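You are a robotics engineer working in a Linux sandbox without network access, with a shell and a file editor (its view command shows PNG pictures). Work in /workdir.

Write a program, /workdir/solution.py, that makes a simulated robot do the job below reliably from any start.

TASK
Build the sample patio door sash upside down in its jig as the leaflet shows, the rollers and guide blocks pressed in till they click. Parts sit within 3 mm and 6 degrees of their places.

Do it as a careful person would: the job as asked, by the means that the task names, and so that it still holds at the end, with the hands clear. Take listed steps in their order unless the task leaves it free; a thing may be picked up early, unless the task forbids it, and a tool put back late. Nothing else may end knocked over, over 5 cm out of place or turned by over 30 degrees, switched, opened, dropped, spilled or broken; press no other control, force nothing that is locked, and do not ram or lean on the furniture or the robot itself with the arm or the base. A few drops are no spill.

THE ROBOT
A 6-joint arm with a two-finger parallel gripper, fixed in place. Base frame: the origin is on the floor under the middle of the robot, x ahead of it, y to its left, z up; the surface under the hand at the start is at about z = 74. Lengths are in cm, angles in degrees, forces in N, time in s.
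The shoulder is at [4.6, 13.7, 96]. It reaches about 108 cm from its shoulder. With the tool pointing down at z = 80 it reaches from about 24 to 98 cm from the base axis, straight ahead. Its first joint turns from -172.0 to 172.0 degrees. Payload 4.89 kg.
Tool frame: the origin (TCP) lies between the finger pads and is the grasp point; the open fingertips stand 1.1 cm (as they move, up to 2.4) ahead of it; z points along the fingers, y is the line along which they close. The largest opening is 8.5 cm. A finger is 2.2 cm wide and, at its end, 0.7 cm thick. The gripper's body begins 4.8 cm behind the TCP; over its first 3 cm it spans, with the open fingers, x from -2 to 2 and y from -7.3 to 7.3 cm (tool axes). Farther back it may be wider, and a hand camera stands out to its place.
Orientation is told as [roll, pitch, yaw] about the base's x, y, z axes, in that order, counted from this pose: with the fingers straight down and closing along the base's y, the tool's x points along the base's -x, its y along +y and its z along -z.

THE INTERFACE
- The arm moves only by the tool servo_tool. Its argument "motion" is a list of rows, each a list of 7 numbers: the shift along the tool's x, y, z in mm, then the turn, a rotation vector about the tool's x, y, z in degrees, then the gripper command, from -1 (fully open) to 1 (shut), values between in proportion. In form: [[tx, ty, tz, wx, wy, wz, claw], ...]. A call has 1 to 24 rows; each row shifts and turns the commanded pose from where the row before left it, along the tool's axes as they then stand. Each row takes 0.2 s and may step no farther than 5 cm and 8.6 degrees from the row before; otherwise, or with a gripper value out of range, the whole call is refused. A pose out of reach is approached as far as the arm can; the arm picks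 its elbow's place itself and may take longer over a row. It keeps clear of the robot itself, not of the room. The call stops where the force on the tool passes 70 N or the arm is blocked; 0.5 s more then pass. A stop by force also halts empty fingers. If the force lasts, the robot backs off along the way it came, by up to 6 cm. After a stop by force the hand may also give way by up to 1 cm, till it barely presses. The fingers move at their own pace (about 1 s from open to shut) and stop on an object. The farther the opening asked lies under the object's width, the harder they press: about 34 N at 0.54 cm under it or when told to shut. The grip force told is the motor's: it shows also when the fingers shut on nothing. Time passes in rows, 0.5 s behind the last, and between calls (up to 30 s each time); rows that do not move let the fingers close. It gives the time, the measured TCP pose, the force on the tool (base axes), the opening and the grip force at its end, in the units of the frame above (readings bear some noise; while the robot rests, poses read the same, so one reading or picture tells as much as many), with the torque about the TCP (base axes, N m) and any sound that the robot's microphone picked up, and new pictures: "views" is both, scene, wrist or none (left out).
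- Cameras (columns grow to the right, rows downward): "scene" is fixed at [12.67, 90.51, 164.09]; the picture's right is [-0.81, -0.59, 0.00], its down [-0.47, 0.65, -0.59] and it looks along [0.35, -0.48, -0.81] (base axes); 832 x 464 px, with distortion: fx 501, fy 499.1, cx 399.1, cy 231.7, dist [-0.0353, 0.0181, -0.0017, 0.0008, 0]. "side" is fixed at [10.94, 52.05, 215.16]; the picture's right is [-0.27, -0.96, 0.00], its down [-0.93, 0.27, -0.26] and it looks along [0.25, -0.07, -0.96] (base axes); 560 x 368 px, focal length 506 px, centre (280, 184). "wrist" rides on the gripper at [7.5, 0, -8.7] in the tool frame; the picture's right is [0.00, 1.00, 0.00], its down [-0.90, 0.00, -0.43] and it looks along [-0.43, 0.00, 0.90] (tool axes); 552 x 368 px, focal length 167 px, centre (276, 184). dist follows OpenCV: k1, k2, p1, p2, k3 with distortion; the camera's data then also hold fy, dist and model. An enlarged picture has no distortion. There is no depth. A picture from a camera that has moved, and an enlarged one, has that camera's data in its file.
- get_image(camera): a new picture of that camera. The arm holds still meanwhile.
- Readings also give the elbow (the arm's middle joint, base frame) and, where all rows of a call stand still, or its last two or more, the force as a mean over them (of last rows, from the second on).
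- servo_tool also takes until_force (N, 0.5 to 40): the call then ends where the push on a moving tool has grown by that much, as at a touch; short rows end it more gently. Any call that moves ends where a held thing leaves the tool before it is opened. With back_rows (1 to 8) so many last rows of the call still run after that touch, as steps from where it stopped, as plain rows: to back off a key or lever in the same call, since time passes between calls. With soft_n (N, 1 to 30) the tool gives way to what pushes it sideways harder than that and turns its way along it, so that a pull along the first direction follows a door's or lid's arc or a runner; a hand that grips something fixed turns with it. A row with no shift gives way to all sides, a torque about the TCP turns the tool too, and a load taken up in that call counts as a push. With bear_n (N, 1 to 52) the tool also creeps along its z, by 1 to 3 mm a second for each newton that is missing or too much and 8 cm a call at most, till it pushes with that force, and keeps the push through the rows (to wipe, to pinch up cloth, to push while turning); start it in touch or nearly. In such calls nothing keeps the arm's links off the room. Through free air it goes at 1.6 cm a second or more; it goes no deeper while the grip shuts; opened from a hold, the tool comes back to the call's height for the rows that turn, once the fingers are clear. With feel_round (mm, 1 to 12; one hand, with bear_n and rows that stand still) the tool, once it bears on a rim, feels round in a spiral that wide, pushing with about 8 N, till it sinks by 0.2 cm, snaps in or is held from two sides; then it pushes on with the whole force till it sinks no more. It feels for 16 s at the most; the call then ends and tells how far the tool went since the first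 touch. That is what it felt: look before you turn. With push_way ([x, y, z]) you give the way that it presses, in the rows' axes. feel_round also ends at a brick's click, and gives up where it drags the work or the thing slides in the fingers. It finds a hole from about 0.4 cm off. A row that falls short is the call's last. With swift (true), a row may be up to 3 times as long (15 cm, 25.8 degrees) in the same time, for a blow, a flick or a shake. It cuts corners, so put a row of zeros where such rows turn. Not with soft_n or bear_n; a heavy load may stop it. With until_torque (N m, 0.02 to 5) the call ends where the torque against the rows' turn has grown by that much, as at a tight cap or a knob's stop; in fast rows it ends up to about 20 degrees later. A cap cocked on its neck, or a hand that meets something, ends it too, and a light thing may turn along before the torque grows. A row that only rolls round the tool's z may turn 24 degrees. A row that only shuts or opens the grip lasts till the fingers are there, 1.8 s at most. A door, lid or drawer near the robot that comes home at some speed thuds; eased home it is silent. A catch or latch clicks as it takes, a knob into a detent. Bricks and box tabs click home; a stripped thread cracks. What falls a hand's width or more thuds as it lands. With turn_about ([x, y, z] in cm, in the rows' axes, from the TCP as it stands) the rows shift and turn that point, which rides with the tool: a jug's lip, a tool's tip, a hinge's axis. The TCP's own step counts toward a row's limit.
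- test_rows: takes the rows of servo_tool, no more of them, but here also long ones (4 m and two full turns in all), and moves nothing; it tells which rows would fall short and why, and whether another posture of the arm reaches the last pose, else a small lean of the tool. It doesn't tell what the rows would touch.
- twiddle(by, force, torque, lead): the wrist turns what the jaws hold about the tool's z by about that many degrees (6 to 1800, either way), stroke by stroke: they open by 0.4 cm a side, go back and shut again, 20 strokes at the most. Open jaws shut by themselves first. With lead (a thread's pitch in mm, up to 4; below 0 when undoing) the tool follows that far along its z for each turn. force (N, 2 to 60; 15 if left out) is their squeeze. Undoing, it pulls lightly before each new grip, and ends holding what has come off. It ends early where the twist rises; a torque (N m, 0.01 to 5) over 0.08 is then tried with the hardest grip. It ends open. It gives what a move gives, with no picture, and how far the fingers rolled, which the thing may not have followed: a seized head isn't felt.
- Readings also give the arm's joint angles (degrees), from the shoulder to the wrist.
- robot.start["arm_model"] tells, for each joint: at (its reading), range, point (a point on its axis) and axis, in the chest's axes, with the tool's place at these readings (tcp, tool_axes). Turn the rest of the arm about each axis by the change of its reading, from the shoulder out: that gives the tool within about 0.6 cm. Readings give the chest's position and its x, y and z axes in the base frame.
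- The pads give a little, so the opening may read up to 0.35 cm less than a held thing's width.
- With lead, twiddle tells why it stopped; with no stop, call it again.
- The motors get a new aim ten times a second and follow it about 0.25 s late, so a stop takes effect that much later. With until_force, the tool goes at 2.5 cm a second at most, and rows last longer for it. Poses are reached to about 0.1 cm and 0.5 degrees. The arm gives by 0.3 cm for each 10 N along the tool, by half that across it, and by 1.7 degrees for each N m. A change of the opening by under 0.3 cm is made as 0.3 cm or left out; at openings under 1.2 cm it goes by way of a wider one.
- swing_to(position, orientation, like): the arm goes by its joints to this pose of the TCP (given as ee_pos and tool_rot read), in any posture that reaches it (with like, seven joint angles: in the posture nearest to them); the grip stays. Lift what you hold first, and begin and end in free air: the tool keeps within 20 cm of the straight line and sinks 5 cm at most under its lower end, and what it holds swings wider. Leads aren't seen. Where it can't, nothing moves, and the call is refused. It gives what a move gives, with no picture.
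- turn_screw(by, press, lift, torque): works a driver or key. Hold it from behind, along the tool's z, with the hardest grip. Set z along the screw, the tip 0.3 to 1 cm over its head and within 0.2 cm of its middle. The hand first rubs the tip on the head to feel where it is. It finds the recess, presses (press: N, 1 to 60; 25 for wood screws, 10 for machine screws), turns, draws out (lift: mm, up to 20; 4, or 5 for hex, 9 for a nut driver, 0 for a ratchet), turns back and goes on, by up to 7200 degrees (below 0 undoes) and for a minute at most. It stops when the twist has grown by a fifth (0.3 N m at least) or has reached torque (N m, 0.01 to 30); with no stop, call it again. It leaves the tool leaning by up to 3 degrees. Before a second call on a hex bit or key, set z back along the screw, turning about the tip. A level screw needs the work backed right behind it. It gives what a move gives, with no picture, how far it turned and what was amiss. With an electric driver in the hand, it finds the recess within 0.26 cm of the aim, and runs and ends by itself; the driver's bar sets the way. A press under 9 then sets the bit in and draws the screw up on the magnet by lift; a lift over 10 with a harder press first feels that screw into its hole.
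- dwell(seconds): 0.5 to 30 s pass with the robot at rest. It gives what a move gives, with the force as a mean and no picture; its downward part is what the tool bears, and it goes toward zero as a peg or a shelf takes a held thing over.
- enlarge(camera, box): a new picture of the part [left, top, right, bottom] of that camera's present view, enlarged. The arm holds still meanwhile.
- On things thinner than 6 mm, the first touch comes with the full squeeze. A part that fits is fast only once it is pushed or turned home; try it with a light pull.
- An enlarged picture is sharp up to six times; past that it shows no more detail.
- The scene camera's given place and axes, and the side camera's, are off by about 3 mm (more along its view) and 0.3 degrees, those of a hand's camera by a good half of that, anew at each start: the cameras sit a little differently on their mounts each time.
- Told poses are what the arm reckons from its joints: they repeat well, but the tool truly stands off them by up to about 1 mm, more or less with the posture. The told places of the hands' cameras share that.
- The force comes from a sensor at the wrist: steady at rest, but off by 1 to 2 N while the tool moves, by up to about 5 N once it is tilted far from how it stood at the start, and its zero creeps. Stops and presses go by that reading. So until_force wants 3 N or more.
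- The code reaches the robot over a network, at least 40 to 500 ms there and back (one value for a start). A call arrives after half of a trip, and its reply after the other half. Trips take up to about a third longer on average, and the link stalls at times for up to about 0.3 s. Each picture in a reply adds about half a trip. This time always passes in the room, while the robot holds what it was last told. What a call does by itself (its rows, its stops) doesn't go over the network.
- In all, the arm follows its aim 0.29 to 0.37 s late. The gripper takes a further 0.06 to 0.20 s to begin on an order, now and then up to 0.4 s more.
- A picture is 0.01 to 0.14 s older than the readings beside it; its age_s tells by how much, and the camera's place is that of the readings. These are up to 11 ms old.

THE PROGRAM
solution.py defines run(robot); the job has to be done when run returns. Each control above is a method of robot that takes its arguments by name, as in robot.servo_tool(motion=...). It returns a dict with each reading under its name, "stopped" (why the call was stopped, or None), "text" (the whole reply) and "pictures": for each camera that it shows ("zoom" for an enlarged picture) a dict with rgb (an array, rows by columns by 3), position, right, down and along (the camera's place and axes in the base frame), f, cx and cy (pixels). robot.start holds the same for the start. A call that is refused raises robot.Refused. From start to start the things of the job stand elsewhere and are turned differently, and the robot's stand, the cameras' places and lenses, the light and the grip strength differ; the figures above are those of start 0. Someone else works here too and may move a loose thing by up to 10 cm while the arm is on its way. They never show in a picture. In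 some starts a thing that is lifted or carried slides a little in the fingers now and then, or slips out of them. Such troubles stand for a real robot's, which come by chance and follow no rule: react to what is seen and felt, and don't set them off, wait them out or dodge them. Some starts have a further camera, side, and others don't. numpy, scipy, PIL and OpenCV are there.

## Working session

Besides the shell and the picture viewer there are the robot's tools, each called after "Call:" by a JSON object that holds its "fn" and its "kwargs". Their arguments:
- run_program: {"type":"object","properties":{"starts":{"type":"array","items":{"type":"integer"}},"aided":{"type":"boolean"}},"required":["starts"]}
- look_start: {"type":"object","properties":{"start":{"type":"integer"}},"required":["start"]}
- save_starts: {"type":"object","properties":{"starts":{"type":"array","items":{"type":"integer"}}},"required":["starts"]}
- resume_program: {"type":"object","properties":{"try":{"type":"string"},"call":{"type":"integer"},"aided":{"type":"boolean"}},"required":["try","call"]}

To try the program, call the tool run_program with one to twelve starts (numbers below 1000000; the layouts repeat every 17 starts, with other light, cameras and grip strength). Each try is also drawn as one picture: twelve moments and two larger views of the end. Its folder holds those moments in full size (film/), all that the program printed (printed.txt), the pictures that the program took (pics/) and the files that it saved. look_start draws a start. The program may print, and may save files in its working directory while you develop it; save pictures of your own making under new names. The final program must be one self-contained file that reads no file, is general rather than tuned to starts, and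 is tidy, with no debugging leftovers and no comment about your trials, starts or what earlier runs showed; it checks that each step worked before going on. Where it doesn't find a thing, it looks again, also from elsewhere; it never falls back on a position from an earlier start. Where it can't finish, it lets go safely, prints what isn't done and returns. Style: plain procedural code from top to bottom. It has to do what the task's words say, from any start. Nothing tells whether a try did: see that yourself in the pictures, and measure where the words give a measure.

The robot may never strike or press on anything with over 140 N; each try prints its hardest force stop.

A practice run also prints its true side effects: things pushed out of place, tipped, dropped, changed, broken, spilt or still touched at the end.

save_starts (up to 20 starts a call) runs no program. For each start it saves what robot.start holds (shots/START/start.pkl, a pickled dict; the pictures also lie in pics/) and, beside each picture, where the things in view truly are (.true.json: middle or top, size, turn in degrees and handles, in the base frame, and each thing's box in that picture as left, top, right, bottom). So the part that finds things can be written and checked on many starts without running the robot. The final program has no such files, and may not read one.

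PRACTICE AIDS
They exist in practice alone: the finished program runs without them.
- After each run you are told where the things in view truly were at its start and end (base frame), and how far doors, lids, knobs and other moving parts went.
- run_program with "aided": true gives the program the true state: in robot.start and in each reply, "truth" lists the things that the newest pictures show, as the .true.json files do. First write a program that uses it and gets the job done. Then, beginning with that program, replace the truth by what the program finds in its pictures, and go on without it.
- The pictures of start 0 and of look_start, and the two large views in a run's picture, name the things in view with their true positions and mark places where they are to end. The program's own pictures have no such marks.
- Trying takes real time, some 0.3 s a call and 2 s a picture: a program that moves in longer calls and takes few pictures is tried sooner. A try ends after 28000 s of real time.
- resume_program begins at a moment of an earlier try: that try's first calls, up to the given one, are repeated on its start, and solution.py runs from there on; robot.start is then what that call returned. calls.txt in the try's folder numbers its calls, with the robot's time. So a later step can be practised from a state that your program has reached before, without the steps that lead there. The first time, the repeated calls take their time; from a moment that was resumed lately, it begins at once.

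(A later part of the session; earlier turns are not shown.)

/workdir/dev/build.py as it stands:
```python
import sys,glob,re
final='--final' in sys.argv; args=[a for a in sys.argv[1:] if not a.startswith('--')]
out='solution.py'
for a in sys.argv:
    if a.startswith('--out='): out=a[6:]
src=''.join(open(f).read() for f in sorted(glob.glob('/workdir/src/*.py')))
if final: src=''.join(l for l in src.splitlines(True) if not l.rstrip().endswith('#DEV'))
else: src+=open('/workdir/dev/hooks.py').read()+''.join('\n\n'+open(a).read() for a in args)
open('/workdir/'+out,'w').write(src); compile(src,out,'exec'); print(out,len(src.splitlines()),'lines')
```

```bash
cd /workdir && ls src dev && wc -l src/*.py && python3 dev/build.py --final && wc -l solution.py && grep -n "DEV\|truth" solution.py | head; for d in runs/036_start*; do echo == $d; ls $d | head -20; break; done
```

```text
dev:
base.py
base2.py
bench0.py
build.py
ev.sh
fitlib.py
hooks.py
lib.py
m_a.py
m_b.py
m_c.py
m_cal.py
m_common.py
m_d.py
m_drop.py
m_drop1.py
m_pane0.py
m_res.py
m_side.py
m_survey.py
mont.py
ortho.py
pic.py
rep.sh
seeat.py
src_028
src_031
t1.py
t10.py
t11.py
t2.py
t3.py
t4.py
t5.py
t6.py
t7.py
t8.py
t9.py

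src:
a_geometry.py
a_parts.py
b_arm.py
c_vision.py
d_survey.py
e_grasp.py
f_task.py
  145 src/a_geometry.py
   87 src/a_parts.py
  238 src/b_arm.py
  176 src/c_vision.py
  472 src/d_survey.py
  208 src/e_grasp.py
  545 src/f_task.py
 1871 total
solution.py 1847 lines
1847 solution.py
== runs/036_start59
calls.txt
film
film.png
o.txt
pics
printed.txt
s_148.pkl
s_177.pkl
solution.py
```

```bash
cd /workdir && for d in runs/036_start*; do echo == $d; f=$d/o.txt; [ -f $f ] || f=$d/printed.txt; grep -E "DROP|FOUND|locate|TROUBLE|DUMP" $f | tail -8 | cut -c1-260; done
```

```text
== runs/036_start59
[19] TROUBLE the pane slipped out of the fingers
[19] DUMP 148 trouble
[22]    locate pane 8 [83.43 48.87 78.75] [131.   -0.5 -90.3] cover 0.33 q 0.67 678 merit 0.22 ERR [0.33 0.07 0.15] yaw -90.3/-90.0 tilt 49.0/48
[23]    locate pane 8 [83.18 48.86 78.46] [133.7  -0.3 -90.5] cover 0.30 q 0.66 769 merit 0.20 ERR [ 0.08  0.06 -0.14] yaw -90.5/-90.0 tilt 46.3/48
[23]    locate pane 8 [45.23  6.45 78.65] [83.  30.5  0.1] cover 0.04 q 0.45 58 merit 0.00 ERR [-37.87 -42.35   0.05] yaw 0.1/-90.0 tilt 84.0/48
[24]    locate pane 6 [83.03 48.83 78.29] [-132.5    0.3   89.8] cover 0.45 q 0.56 910 merit 0.25 ERR [-0.07  0.03 -0.31] yaw 89.8/-90.0 tilt 47.5/48
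[24] FOUND [('[83.03 48.83 78.29] [-132.5    0.3   89.8]', 'ERR [-0.07  0.03 -0.31] yaw 89.8/-90.0 tilt 47.5/48')]
[24] DUMP 177 found
== runs/036_start60
[20] DROP pane [74.82 37.49 99.31] [-1.4  0.2 86.7]
[20] TROUBLE the pane slipped out of the fingers
[20] DUMP 152 trouble
[24]    locate pane 8 [70.03 38.52 76.6 ] [ 66.7   0.1 -98.6] cover 0.28 q 0.67 730 merit 0.00 ERR [ 0.23 -0.08 -0.2 ] yaw -98.6/-98.0 tilt 66.7/68
[25]    locate pane 8 [73.15 46.92 82.84] [-176.4  -20.5  171.6] cover 0.02 q 0.38 504 merit 0.00 ERR [3.35 8.32 6.04] yaw 171.6/-98.0 tilt 20.8/68
[26]    locate pane 8 [76.71 53.81 83.24] [-57.8  65.2  40. ] cover -0.07 q 0.33 543 merit 0.00 ERR [ 6.91 15.21  6.44] yaw 40.0/-98.0 tilt 77.1/68
[26] FOUND []
[26] DUMP 173 found
== runs/036_start61
[30]    locate pane 8 [72.78 38.38 77.63] [  80.5   -6.6 -125. ] cover 0.48 q 0.65 889 merit 0.00 ERR [ 0.18 -0.22 -0.17] yaw -125.0/-125.0 tilt 80.6/82
[31]    locate pane 8 [72.78 38.38 77.63] [99.5  6.6 55. ] cover 0.47 q 0.65 889 merit 0.00 ERR [ 0.18 -0.22 -0.17] yaw 55.0/-125.0 tilt 80.6/82
[32]    locate pane 8 [72.78 38.38 77.63] [  80.5   -6.6 -125. ] cover 0.48 q 0.65 889 merit 0.00 ERR [ 0.18 -0.22 -0.17] yaw -125.0/-125.0 tilt 80.6/82
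[32]    locate dust seal 8 [72.63 36.74 78.49] [-93.5 -24.1  -0.7] cover 1.19 q 0.09 242 merit 0.00 ERR [-4.67  0.54  3.29] yaw -0.7/140.0 tilt 86.8/0
[33]    locate dust seal 8 [72.53 36.95 78.61] [-92.5 -22.9   1. ] cover 1.20 q 0.09 249 merit 0.00 ERR [-4.77  0.75  3.41] yaw 1.0/140.0 tilt 87.7/0
[33]    locate dust seal 8 [72.6  36.41 75.68] [45.8  6.3 95.4] cover 1.17 q 0.06 209 merit 0.06 ERR [-4.7   0.21  0.48] yaw 95.4/140.0 tilt 46.2/0
[33] FOUND []
[33] DUMP 179 found
== runs/036_start62
[33]    locate pane 8 [70.8  63.42 76.33] [ 109.4   -0.5 -160.5] cover 0.42 q 0.43 867 merit 0.18 ERR [0.   0.22 0.73] yaw -160.5/-160.0 tilt 70.6/79
[34]    locate pane 8 [85.08 68.98 80.11] [ 80.1 -33.4  27. ] cover 0.23 q 0.51 322 merit 0.00 ERR [14.28  5.78  4.51] yaw 27.0/-160.0 tilt 81.8/79
[35]    locate pane 5 [74.13 58.73 82.63] [-7.4 -0.3 19.9] cover 0.24 q 0.29 916 merit 0.07 ERR [ 3.33 -4.47  7.03] yaw 19.9/-160.0 tilt 7.4/79
[36]    locate pane 8 [70.9  63.29 75.49] [77.9  0.6 19.6] cover 0.79 q 0.68 876 merit 0.54 ERR [ 0.1   0.09 -0.11] yaw 19.6/-160.0 tilt 77.9/79
[36]    locate pane 8 [70.8  63.42 76.33] [ 109.4   -0.5 -160.5] cover 0.42 q 0.43 867 merit 0.18 ERR [0.   0.22 0.73] yaw -160.5/-160.0 tilt 70.6/79
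[37]    locate pane 8 [85.08 68.98 80.11] [ 80.1 -33.4  27. ] cover 0.23 q 0.51 322 merit 0.00 ERR [14.28  5.78  4.51] yaw 27.0/-160.0 tilt 81.8/79
[37] FOUND []
[37] DUMP 203 found
== runs/036_start63
[23]    locate pane 8 [69.76 39.64 81.62] [-173.6    3.7  -90. ] cover -0.04 q 0.34 494 merit 0.00 ERR [-11.64  -6.36   1.22] yaw -90.0/-92.0 tilt 7.3/17
[24]    locate pane 8 [46.85  4.44 80.84] [-175.4   -0.2  -89.8] cover 0.10 q 0.65 152 merit 0.06 ERR [-34.55 -41.56   0.44] yaw -89.8/-92.0 tilt 4.6/17
[24]    locate pane 5 [40.08 -1.81 78.68] [84.9 31.9 -2.6] cover -0.01 q 0.16 787 merit 0.00 ERR [-41.32 -47.81  -1.72] yaw -2.6/-92.0 tilt 85.7/17
[25]    locate pane 8 [69.27 38.72 82.94] [170.5  20.2  87.5] cover -0.02 q 0.30 603 merit 0.00 ERR [-12.13  -7.28   2.54] yaw 87.5/-92.0 tilt 22.2/17
[26]    locate pane 8 [69.76 39.64 81.62] [-173.6    3.7  -90. ] cover -0.04 q 0.34 494 merit 0.00 ERR [-11.64  -6.36   1.22] yaw -90.0/-92.0 tilt 7.3/17
[27]    locate pane 8 [46.85  4.44 80.84] [-175.4   -0.2  -89.8] cover 0.10 q 0.65 152 merit 0.06 ERR [-34.55 -41.56   0.44] yaw -89.8/-92.0 tilt 4.6/17
[27] FOUND []
[27] DUMP 178 found
== runs/036_start64
[18] DROP pane [71.78 52.1  99.34] [-0.3  0.4 90. ]
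[18] TROUBLE the pane slipped out of the fingers
[18] DUMP 149 trouble
[22]    locate pane 8 [75.41 49.65 76.58] [112.1   0.3  87.2] cover 0.27 q 0.66 743 merit 0.00 ERR [ 0.11 -0.05 -0.02] yaw 87.2/-93.0 tilt 67.9/69
[23]    locate pane 8 [74.44 49.58 76.57] [-105.8    0.2  -90.3] cover 0.20 q 0.61 730 merit 0.00 ERR [-0.86 -0.12 -0.03] yaw -90.3/-93.0 tilt 74.2/69
[24]    locate pane 8 [74.13 48.53 80.07] [105.2 -24.2  87.5] cover 0.05 q 0.37 955 merit 0.02 ERR [-1.17 -1.17  3.47] yaw 87.5/-93.0 tilt 76.2/69
[24] FOUND []
[24] DUMP 170 found
== runs/036_start65
[28]    locate pane 8 [75.78 47.36 80.52] [163.3   0.3 -87.7] cover 0.23 q 0.60 1031 merit 0.14 ERR [-0.12 -0.04  0.12] yaw -87.7/-87.0 tilt 16.7/20
[29]    locate pane 8 [72.47 53.75 85.46] [ 0.5 48.4 25.1] cover -0.05 q 0.28 645 merit 0.00 ERR [-3.43  6.35  5.06] yaw 25.1/-87.0 tilt 48.4/20
[29]    locate pane 4 [75.54 45.46 83.03] [  61.4  -83.2 -173.6] cover 0.02 q 0.33 505 merit 0.00 ERR [-0.36 -1.94  2.63] yaw -173.6/-87.0 tilt 86.8/20
[30]    locate pane 8 [73.72 45.86 82.68] [ 92.6 -90.    0. ] cover 0.18 q 0.38 1064 merit 0.07 ERR [-2.18 -1.54  2.28] yaw 92.6/-87.0 tilt 90.0/20
[31]    locate pane 8 [75.78 47.36 80.52] [163.3   0.3 -87.7] cover 0.23 q 0.60 1031 merit 0.14 ERR [-0.12 -0.04  0.12] yaw -87.7/-87.0 tilt 16.7/20
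[32]    locate pane 8 [72.47 53.75 85.46] [ 0.5 48.4 25.1] cover -0.05 q 0.28 645 merit 0.00 ERR [-3.43  6.35  5.06] yaw 25.1/-87.0 tilt 48.4/20
[32] FOUND []
[32] DUMP 188 found
== runs/036_start66
[20] TROUBLE the pane slipped out of the fingers
[20] DUMP 149 trouble
[24]    locate pane 8 [78.81 53.06 77.06] [ 73.2  -1.9 172.9] cover 0.59 q 0.45 878 merit 0.26 ERR [ 0.01 -0.34  0.46] yaw 172.9/170.0 tilt 73.2/74
[25]    locate pane 8 [78.87 53.34 76.6 ] [-105.9    3.1  170.1] cover 0.86 q 0.66 869 merit 0.57 ERR [ 0.07 -0.06  0.  ] yaw 170.1/170.0 tilt 74.1/74
[26]    locate pane 8 [78.87 53.33 76.58] [ 73.6   3.1 170.1] cover 0.86 q 0.66 869 merit 0.56 ERR [ 0.07 -0.07 -0.02] yaw 170.1/170.0 tilt 73.6/74
[26]    locate pane 5 [78.86 53.32 76.54] [-105.9    3.4  170. ] cover 1.12 q 0.63 994 merit 0.71 ERR [ 0.06 -0.08 -0.06] yaw 170.0/170.0 tilt 74.1/74
[26] FOUND [('[78.86 53.32 76.54] [-105.9    3.4  170. ]', 'ERR [ 0.06 -0.08 -0.06] yaw 170.0/170.0 tilt 74.1/74')]
[26] DUMP 176 found
```

Call:
{"fn": "run_program", "kwargs": {"starts": [67,68,69,70,71,72,73,74]}}

```text
start 67: the program ran to its end; ended at 931 s after 459 calls; force stops 0; side effects: none; picture: runs/037_start67/film.png
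truly, at the start (base frame, cm): head rail middle [51.9, 63.6, 75.6], turned 104.0 degrees; corner peg middle [60.3, 67.7, 76.5], turned -102.0 degrees; corner peg middle [69.2, 41.5, 76.5], turned -139.0 degrees; corner peg middle [60.6, 59.8, 76.5], turned 71.0 degrees; corner peg middle [59.2, 78.0, 76.5], turned -80.0 degrees; sash stile middle [56.2, 34.4, 80.0], turned 160.0 degrees; sash stile middle [74.1, -0.1, 80.0], turned -86.0 degrees; acrylic pane middle [69.2, 65.2, 81.5], turned -93.0 degrees; roller rail middle [48.1, 30.3, 76.2], turned -93.0 degrees; dust seal middle [67.5, 10.2, 75.2], turned 110.0 degrees; sash roller middle [50.3, 13.2, 74.7], turned 8.0 degrees; guide block middle [74.3, 22.2, 75.1], turned 100.0 degrees; sash roller middle [61.6, 5.4, 74.7], turned 40.0 degrees; guide block middle [79.1, 24.7, 75.1], turned 9.0 degrees
truly, at the end (base frame, cm): head rail middle [63.5, 37.5, 76.4], turned 90.0 degrees; corner peg middle [63.5, 47.5, 77.9], turned -90.0 degrees; corner peg middle [63.5, 27.7, 77.9], turned -180.0 degrees; corner peg middle [63.6, 27.6, 89.9], turned 90.0 degrees; corner peg middle [63.5, 47.5, 89.9], turned -90.0 degrees; sash stile middle [63.6, 27.7, 84.0], turned 90.0 degrees; sash stile middle [63.5, 47.5, 84.0], turned -90.0 degrees; acrylic pane middle [63.5, 37.5, 83.9], turned -90.0 degrees; roller rail middle [56.5, 33.7, 76.2], turned -90.0 degrees; dust seal middle [78.0, 24.0, 75.2], turned 120.0 degrees; sash roller middle [50.1, 11.9, 74.7], turned 0.0 degrees; guide block middle [77.9, 12.0, 75.1], turned 90.0 degrees; sash roller middle [61.6, 5.4, 74.7], turned 40.0 degrees; guide block middle [50.0, 65.9, 75.1], turned 30.0 degrees
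At the roller rail: the roller rail is not where it was.
At the roller rail: the roller rail slipped out of the fingers.
At the roller rail: the dust seal slipped out of the fingers.
At the roller rail: there is no way to take the roller rail.
At the roller rail: there is no way to take the roller rail.
At the roller rail: there is no way to take the roller rail.
At the roller rail: there is no way to take the roller rail.
At the roller rail: there is no way to take the roller rail.
Stopped: the roller rail could not be brought to its place
Not done: roller rail, first roller, second roller, first guide block, second guide block, dust seal

start 68: the program ran to its end; ended at 1123 s after 502 calls; force stops 0; side effects: none; picture: runs/037_start68/film.png
truly, at the start (base frame, cm): head rail middle [46.0, 69.7, 75.6], turned -92.0 degrees; corner peg middle [51.1, 71.7, 76.5], turned 2.0 degrees; corner peg middle [50.3, 53.8, 76.5], turned 32.0 degrees; corner peg middle [41.0, 56.9, 76.5], turned -129.0 degrees; corner peg middle [64.7, 80.7, 76.5], turned 114.0 degrees; sash stile middle [62.5, 19.0, 80.0], turned -43.0 degrees; sash stile middle [67.4, 34.1, 80.0], turned 73.0 degrees; acrylic pane middle [57.2, 67.4, 81.5], turned -90.0 degrees; roller rail middle [43.3, 39.2, 76.2], turned -97.0 degrees; dust seal middle [43.3, 3.6, 75.2], turned -63.0 degrees; sash roller middle [48.5, 21.9, 74.7], turned -135.0 degrees; guide block middle [64.1, 24.6, 75.1], turned 112.0 degrees; sash roller middle [78.2, 35.8, 74.7], turned -90.0 degrees; guide block middle [49.2, 15.1, 75.1], turned 136.0 degrees
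truly, at the end (base frame, cm): head rail middle [58.5, 42.6, 76.4], turned -90.0 degrees; corner peg middle [58.5, 32.8, 89.9], turned 0.0 degrees; corner peg middle [58.6, 52.5, 77.9], turned 0.0 degrees; corner peg middle [58.5, 32.7, 77.9], turned -180.0 degrees; corner peg middle [58.6, 52.5, 89.9], turned 90.0 degrees; sash stile middle [58.6, 52.5, 84.0], turned -90.0 degrees; sash stile middle [58.5, 32.7, 84.0], turned 90.0 degrees; acrylic pane middle [58.5, 42.7, 83.9], turned -90.0 degrees; roller rail middle [58.5, 42.7, 92.2], turned -90.0 degrees; dust seal middle [58.5, 42.7, 94.4], turned -90.0 degrees; sash roller middle [58.6, 48.2, 93.9], turned 90.0 degrees; guide block middle [58.6, 52.6, 94.3], turned 180.0 degrees; sash roller middle [58.5, 37.2, 93.9], turned 90.0 degrees; guide block middle [58.5, 32.8, 94.3], turned -179.0 degrees; leaflet middle [76.4, 61.9, 88.7], turned -90.0 degrees; pane holder middle [57.5, 67.4, 75.5], turned -90.0 degrees
At the roller rail: the roller rail is not where it was.
At the first roller: the roller slipped out of the fingers.
The sash is built.

start 69: the program ran to its end; ended at 758 s after 388 calls; force stops 0; side effects: none; picture: runs/037_start69/film.png
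truly, at the start (base frame, cm): head rail middle [50.6, 76.7, 75.6], turned 83.0 degrees; corner peg middle [45.1, 73.8, 76.5], turned -115.0 degrees; corner peg middle [57.6, 78.8, 76.5], turned 100.0 degrees; corner peg middle [45.3, 49.2, 76.5], turned -143.0 degrees; corner peg middle [53.1, 40.8, 76.5], turned 173.0 degrees; sash stile middle [50.4, 47.7, 80.0], turned 116.0 degrees; sash stile middle [70.0, 20.8, 80.0], turned 102.0 degrees; acrylic pane middle [64.1, 74.6, 81.5], turned -94.0 degrees; roller rail middle [44.1, 34.2, 76.2], turned -95.0 degrees; dust seal middle [78.2, 17.4, 75.2], turned -78.0 degrees; sash roller middle [49.4, 16.3, 74.7], turned 65.0 degrees; guide block middle [73.5, 36.6, 75.1], turned 131.0 degrees; sash roller middle [57.1, 17.3, 74.7], turned -7.0 degrees; guide block middle [58.2, 26.0, 75.1], turned 56.0 degrees; track brush middle [63.7, -5.3, 78.3], turned -90.0 degrees; oil bottle middle [67.0, 0.7, 78.9], turned -90.0 degrees
truly, at the end (base frame, cm): head rail middle [58.5, 47.5, 76.4], turned -90.0 degrees; corner peg middle [58.5, 57.4, 77.9], turned -90.0 degrees; corner peg middle [58.5, 37.7, 89.9], turned 90.0 degrees; corner peg middle [58.5, 57.4, 89.9], turned -180.0 degrees; corner peg middle [58.5, 37.6, 77.9], turned -180.0 degrees; sash stile middle [58.5, 57.4, 84.0], turned -90.0 degrees; sash stile middle [58.5, 37.7, 84.0], turned 90.0 degrees; acrylic pane middle [58.5, 47.6, 83.9], turned -90.0 degrees; roller rail middle [58.5, 47.5, 92.2], turned -90.0 degrees; dust seal middle [58.5, 47.6, 94.4], turned -90.0 degrees; sash roller middle [58.5, 42.0, 93.9], turned 90.0 degrees; guide block middle [58.5, 57.4, 94.3], turned -179.0 degrees; sash roller middle [58.5, 53.0, 93.9], turned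 90.0 degrees; guide block middle [58.5, 37.6, 94.3], turned 91.0 degrees; leaflet middle [76.1, 64.2, 88.7], turned -91.0 degrees; pane holder middle [64.4, 74.6, 75.5], turned -94.0 degrees
At the second roller: the roller slipped out of the fingers.
The sash is built.

start 70: the program ran to its end; ended at 760 s after 379 calls; force stops 0; side effects: none; picture: runs/037_start70/film.png
truly, at the start (base frame, cm): head rail middle [49.1, 61.5, 75.6], turned -95.0 degrees; corner peg middle [55.1, 72.3, 76.5], turned 9.0 degrees; corner peg middle [54.2, 58.7, 76.5], turned 31.0 degrees; corner peg middle [62.9, 56.3, 76.5], turned 113.0 degrees; corner peg middle [72.2, 71.6, 76.5], turned -40.0 degrees; sash stile middle [53.8, 13.1, 80.0], turned -12.0 degrees; sash stile middle [71.7, 31.4, 80.0], turned -171.0 degrees; acrylic pane middle [70.4, 60.0, 81.5], turned -80.0 degrees; roller rail middle [51.9, 32.8, 76.2], turned -81.0 degrees; dust seal middle [59.1, -5.5, 75.2], turned -7.0 degrees; sash roller middle [79.4, 5.3, 74.7], turned 124.0 degrees; guide block middle [59.1, 3.0, 75.1], turned -162.0 degrees; sash roller middle [72.8, 25.7, 74.7], turned 7.0 degrees; guide block middle [74.1, 16.2, 75.1], turned -135.0 degrees
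truly, at the end (base frame, cm): head rail middle [63.5, 32.5, 76.4], turned -90.0 degrees; corner peg middle [63.6, 22.6, 77.9], turned -90.0 degrees; corner peg middle [63.5, 42.4, 77.9], turned 0.0 degrees; corner peg middle [63.6, 22.7, 89.9], turned 90.0 degrees; corner peg middle [63.5, 42.5, 89.9], turned 0.0 degrees; sash stile middle [63.5, 42.5, 84.0], turned -90.0 degrees; sash stile middle [63.6, 22.6, 84.0], turned 90.0 degrees; acrylic pane middle [63.6, 32.5, 83.9], turned -90.0 degrees; roller rail middle [63.6, 32.6, 92.2], turned -90.0 degrees; dust seal middle [63.6, 32.6, 94.4], turned 90.0 degrees; sash roller middle [63.5, 38.1, 93.9], turned 90.0 degrees; guide block middle [63.5, 42.5, 94.3], turned -178.0 degrees; sash roller middle [63.6, 27.1, 93.9], turned 90.0 degrees; guide block middle [63.6, 22.7, 94.3], turned -91.0 degrees; leaflet middle [82.8, 52.5, 88.7], turned -90.0 degrees; pane holder middle [70.7, 60.1, 75.5], turned -80.0 degrees
The sash is built.

start 71: the program ran to its end; ended at 739 s after 362 calls; force stops 0; side effects: none; picture: runs/037_start71/film.png
truly, at the start (base frame, cm): head rail middle [58.8, 56.7, 75.6], turned 114.0 degrees; corner peg middle [70.7, 63.6, 76.5], turned -122.0 degrees; corner peg middle [71.5, 55.5, 76.5], turned 103.0 degrees; corner peg middle [83.6, 52.6, 76.5], turned -9.0 degrees; corner peg middle [53.5, 39.1, 76.5], turned -105.0 degrees; sash stile middle [68.5, 8.3, 80.0], turned 175.0 degrees; sash stile middle [69.9, 14.2, 80.0], turned -145.0 degrees; acrylic pane middle [78.6, 62.3, 81.5], turned -89.0 degrees; roller rail middle [60.2, 30.4, 76.2], turned -81.0 degrees; dust seal middle [91.7, 25.0, 75.2], turned -89.0 degrees; sash roller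 middle [68.9, -2.2, 74.7], turned -1.0 degrees; guide block middle [68.0, 21.8, 75.1], turned -170.0 degrees; sash roller middle [81.0, 12.1, 74.7], turned -113.0 degrees; guide block middle [59.9, 16.0, 75.1], turned -91.0 degrees; track brush middle [78.7, -20.3, 78.3], turned -90.0 degrees
truly, at the end (base frame, cm): head rail middle [73.5, 32.6, 76.4], turned 90.0 degrees; corner peg middle [73.6, 22.7, 89.9], turned -90.0 degrees; corner peg middle [73.5, 42.5, 77.9], turned 90.0 degrees; corner peg middle [73.5, 42.5, 89.9], turned -90.0 degrees; corner peg middle [73.5, 22.7, 77.9], turned -180.0 degrees; sash stile middle [73.5, 22.7, 84.0], turned 90.0 degrees; sash stile middle [73.5, 42.5, 84.0], turned -90.0 degrees; acrylic pane middle [73.5, 32.6, 83.9], turned -90.0 degrees; roller rail middle [73.5, 32.6, 92.2], turned -90.0 degrees; dust seal middle [73.5, 32.6, 94.4], turned -89.0 degrees; sash roller middle [73.5, 27.1, 93.9], turned 90.0 degrees; guide block middle [73.4, 42.5, 94.3], turned -180.0 degrees; sash roller middle [73.5, 38.1, 93.9], turned 90.0 degrees; guide block middle [73.5, 22.7, 94.3], turned -90.0 degrees; leaflet middle [93.0, 52.7, 88.7], turned -89.0 degrees; pane holder middle [78.8, 62.3, 75.5], turned -89.0 degrees
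The sash is built.

start 72: the program ran to its end; ended at 752 s after 384 calls; force stops 0; side effects: none; picture: runs/037_start72/film.png
truly, at the start (base frame, cm): head rail middle [49.0, 65.0, 75.6], turned -90.0 degrees; corner peg middle [54.5, 54.0, 76.5], turned 97.0 degrees; corner peg middle [49.0, 44.4, 76.5], turned 99.0 degrees; corner peg middle [54.2, 49.5, 76.5], turned 150.0 degrees; corner peg middle [53.0, 66.3, 76.5], turned -58.0 degrees; sash stile middle [54.5, 0.3, 80.0], turned -97.0 degrees; sash stile middle [62.5, 11.9, 80.0], turned 66.0 degrees; acrylic pane middle [67.5, 68.9, 81.5], turned -92.0 degrees; roller rail middle [52.2, 30.0, 76.2], turned -77.0 degrees; dust seal middle [76.3, 20.0, 75.2], turned -165.0 degrees; sash roller middle [64.5, 19.1, 74.7], turned -144.0 degrees; guide block middle [53.6, 11.9, 75.1], turned -152.0 degrees; sash roller middle [47.6, 12.6, 74.7], turned 57.0 degrees; guide block middle [80.9, 25.0, 75.1], turned -139.0 degrees; oil bottle middle [72.0, -9.3, 78.9], turned -90.0 degrees; track brush middle [68.7, -15.3, 78.3], turned -90.0 degrees
truly, at the end (base frame, cm): head rail middle [63.5, 37.5, 76.4], turned -90.0 degrees; corner peg middle [63.5, 47.4, 77.9], turned 90.0 degrees; corner peg middle [63.5, 27.7, 77.9], turned 90.0 degrees; corner peg middle [63.5, 47.5, 89.9], turned 180.0 degrees; corner peg middle [63.4, 27.7, 89.9], turned -90.0 degrees; sash stile middle [63.5, 47.5, 84.0], turned -90.0 degrees; sash stile middle [63.4, 27.7, 84.0], turned 90.0 degrees; acrylic pane middle [63.4, 37.5, 83.9], turned -90.0 degrees; roller rail middle [63.4, 37.6, 92.2], turned -90.0 degrees; dust seal middle [63.4, 37.6, 94.4], turned -90.0 degrees; sash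 roller middle [63.4, 43.1, 93.9], turned 90.0 degrees; guide block middle [63.5, 47.5, 94.3], turned -90.0 degrees; sash roller middle [63.4, 32.1, 93.9], turned 89.0 degrees; guide block middle [63.4, 27.7, 94.3], turned -90.0 degrees; leaflet middle [81.9, 53.6, 88.7], turned -95.0 degrees; pane holder middle [67.8, 68.9, 75.5], turned -92.0 degrees
The sash is built.

start 73: the program ran to its end; ended at 739 s after 438 calls; force stops 0; side effects: ss roller1 on the floor; picture: runs/037_start73/film.png
truly, at the start (base frame, cm): head rail middle [61.8, 73.2, 75.6], turned -101.0 degrees; corner peg middle [55.6, 82.4, 76.5], turned 109.0 degrees; corner peg middle [81.6, 46.6, 76.5], turned -62.0 degrees; corner peg middle [65.9, 47.5, 76.5], turned 75.0 degrees; corner peg middle [69.6, 73.7, 76.5], turned 47.0 degrees; sash stile middle [89.2, 27.3, 80.0], turned 130.0 degrees; sash stile middle [77.2, 28.8, 80.0], turned 128.0 degrees; acrylic pane middle [78.9, 72.7, 81.5], turned -115.0 degrees; roller rail middle [60.5, 44.8, 76.2], turned -96.0 degrees; dust seal middle [81.9, 39.3, 75.2], turned -156.0 degrees; sash roller middle [68.0, 13.0, 74.7], turned 34.0 degrees; guide block middle [66.2, 21.8, 75.1], turned -43.0 degrees; sash roller middle [59.3, 26.2, 74.7], turned 113.0 degrees; guide block middle [73.8, 20.9, 75.1], turned 26.0 degrees; oil bottle middle [82.0, 0.7, 78.9], turned -90.0 degrees; track brush middle [78.7, -5.3, 78.3], turned -90.0 degrees
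truly, at the end (base frame, cm): head rail middle [73.5, 47.6, 76.4], turned -90.0 degrees; corner peg middle [73.5, 57.5, 89.9], turned 90.0 degrees; corner peg middle [73.5, 37.7, 77.9], turned -91.0 degrees; corner peg middle [73.5, 57.5, 77.9], turned 0.0 degrees; corner peg middle [73.6, 37.7, 89.9], turned 90.0 degrees; sash stile middle [73.5, 57.5, 84.0], turned -90.0 degrees; sash stile middle [73.5, 37.7, 84.0], turned 90.0 degrees; acrylic pane middle [73.5, 47.5, 83.9], turned -90.0 degrees; roller rail middle [73.5, 47.6, 92.2], turned -90.0 degrees; dust seal middle [81.9, 39.3, 75.2], turned -156.0 degrees; sash roller middle [73.5, 42.1, 93.9], turned 90.0 degrees; guide block middle [66.2, 21.8, 75.1], turned -43.0 degrees; sash roller middle [30.6, 19.2, 0.7], turned -30.0 degrees; guide block middle [73.8, 20.9, 75.1], turned 26.0 degrees; leaflet middle [93.2, 66.9, 88.7], turned -89.0 degrees; pane holder middle [79.1, 72.6, 75.5], turned -115.0 degrees
At the first roller: the roller slipped out of the fingers.
At the second roller: no roller was found.
At the second roller: no roller was found.
At the second roller: no roller was found.
At the second roller: no roller was found.
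At the second roller: no roller was found.
At the second roller: no roller was found.
At the second roller: no roller was found.
At the second roller: no roller was found.
Stopped: the second roller could not be brought to its place
Not done: second roller, first guide block, second guide block, dust seal

start 74: the program ran to its end; ended at 850 s after 378 calls; force stops 0; side effects: none; picture: runs/037_start74/film.png
truly, at the start (base frame, cm): head rail middle [47.5, 74.9, 75.6], turned -84.0 degrees; corner peg middle [47.2, 60.1, 76.5], turned -117.0 degrees; corner peg middle [40.4, 77.6, 76.5], turned -114.0 degrees; corner peg middle [64.5, 59.1, 76.5], turned -169.0 degrees; corner peg middle [41.0, 42.3, 76.5], turned -74.0 degrees; sash stile middle [46.9, 9.2, 80.0], turned -61.0 degrees; sash stile middle [51.9, 31.1, 80.0], turned -68.0 degrees; acrylic pane middle [56.5, 67.0, 81.5], turned -70.0 degrees; roller rail middle [40.7, 58.0, 76.2], turned 83.0 degrees; dust seal middle [63.8, 9.3, 75.2], turned -57.0 degrees; sash roller middle [56.3, 19.6, 74.7], turned 113.0 degrees; guide block middle [65.9, 26.6, 75.1], turned -149.0 degrees; sash roller middle [69.3, 19.8, 74.7], turned -93.0 degrees; guide block middle [72.5, 34.4, 75.1], turned -122.0 degrees
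truly, at the end (base frame, cm): head rail middle [58.5, 42.6, 76.4], turned -90.0 degrees; corner peg middle [58.6, 52.5, 89.9], turned 180.0 degrees; corner peg middle [58.5, 32.6, 77.9], turned -90.0 degrees; corner peg middle [58.5, 32.7, 89.9], turned 90.0 degrees; corner peg middle [58.5, 52.5, 77.9], turned 90.0 degrees; sash stile middle [58.6, 52.4, 84.0], turned -90.0 degrees; sash stile middle [58.5, 32.6, 84.0], turned 90.0 degrees; acrylic pane middle [58.6, 42.6, 83.9], turned -90.0 degrees; roller rail middle [58.6, 42.6, 92.2], turned 90.0 degrees; dust seal middle [58.6, 42.6, 94.4], turned -90.0 degrees; sash roller middle [58.6, 37.1, 93.9], turned 89.0 degrees; guide block middle [58.6, 32.7, 94.3], turned -90.0 degrees; sash roller middle [58.6, 48.1, 93.9], turned 90.0 degrees; guide block middle [58.7, 52.5, 94.3], turned -91.0 degrees; leaflet middle [76.0, 62.3, 88.7], turned -93.0 degrees; pane holder middle [56.8, 67.0, 75.5], turned -70.0 degrees
The sash is built.
```

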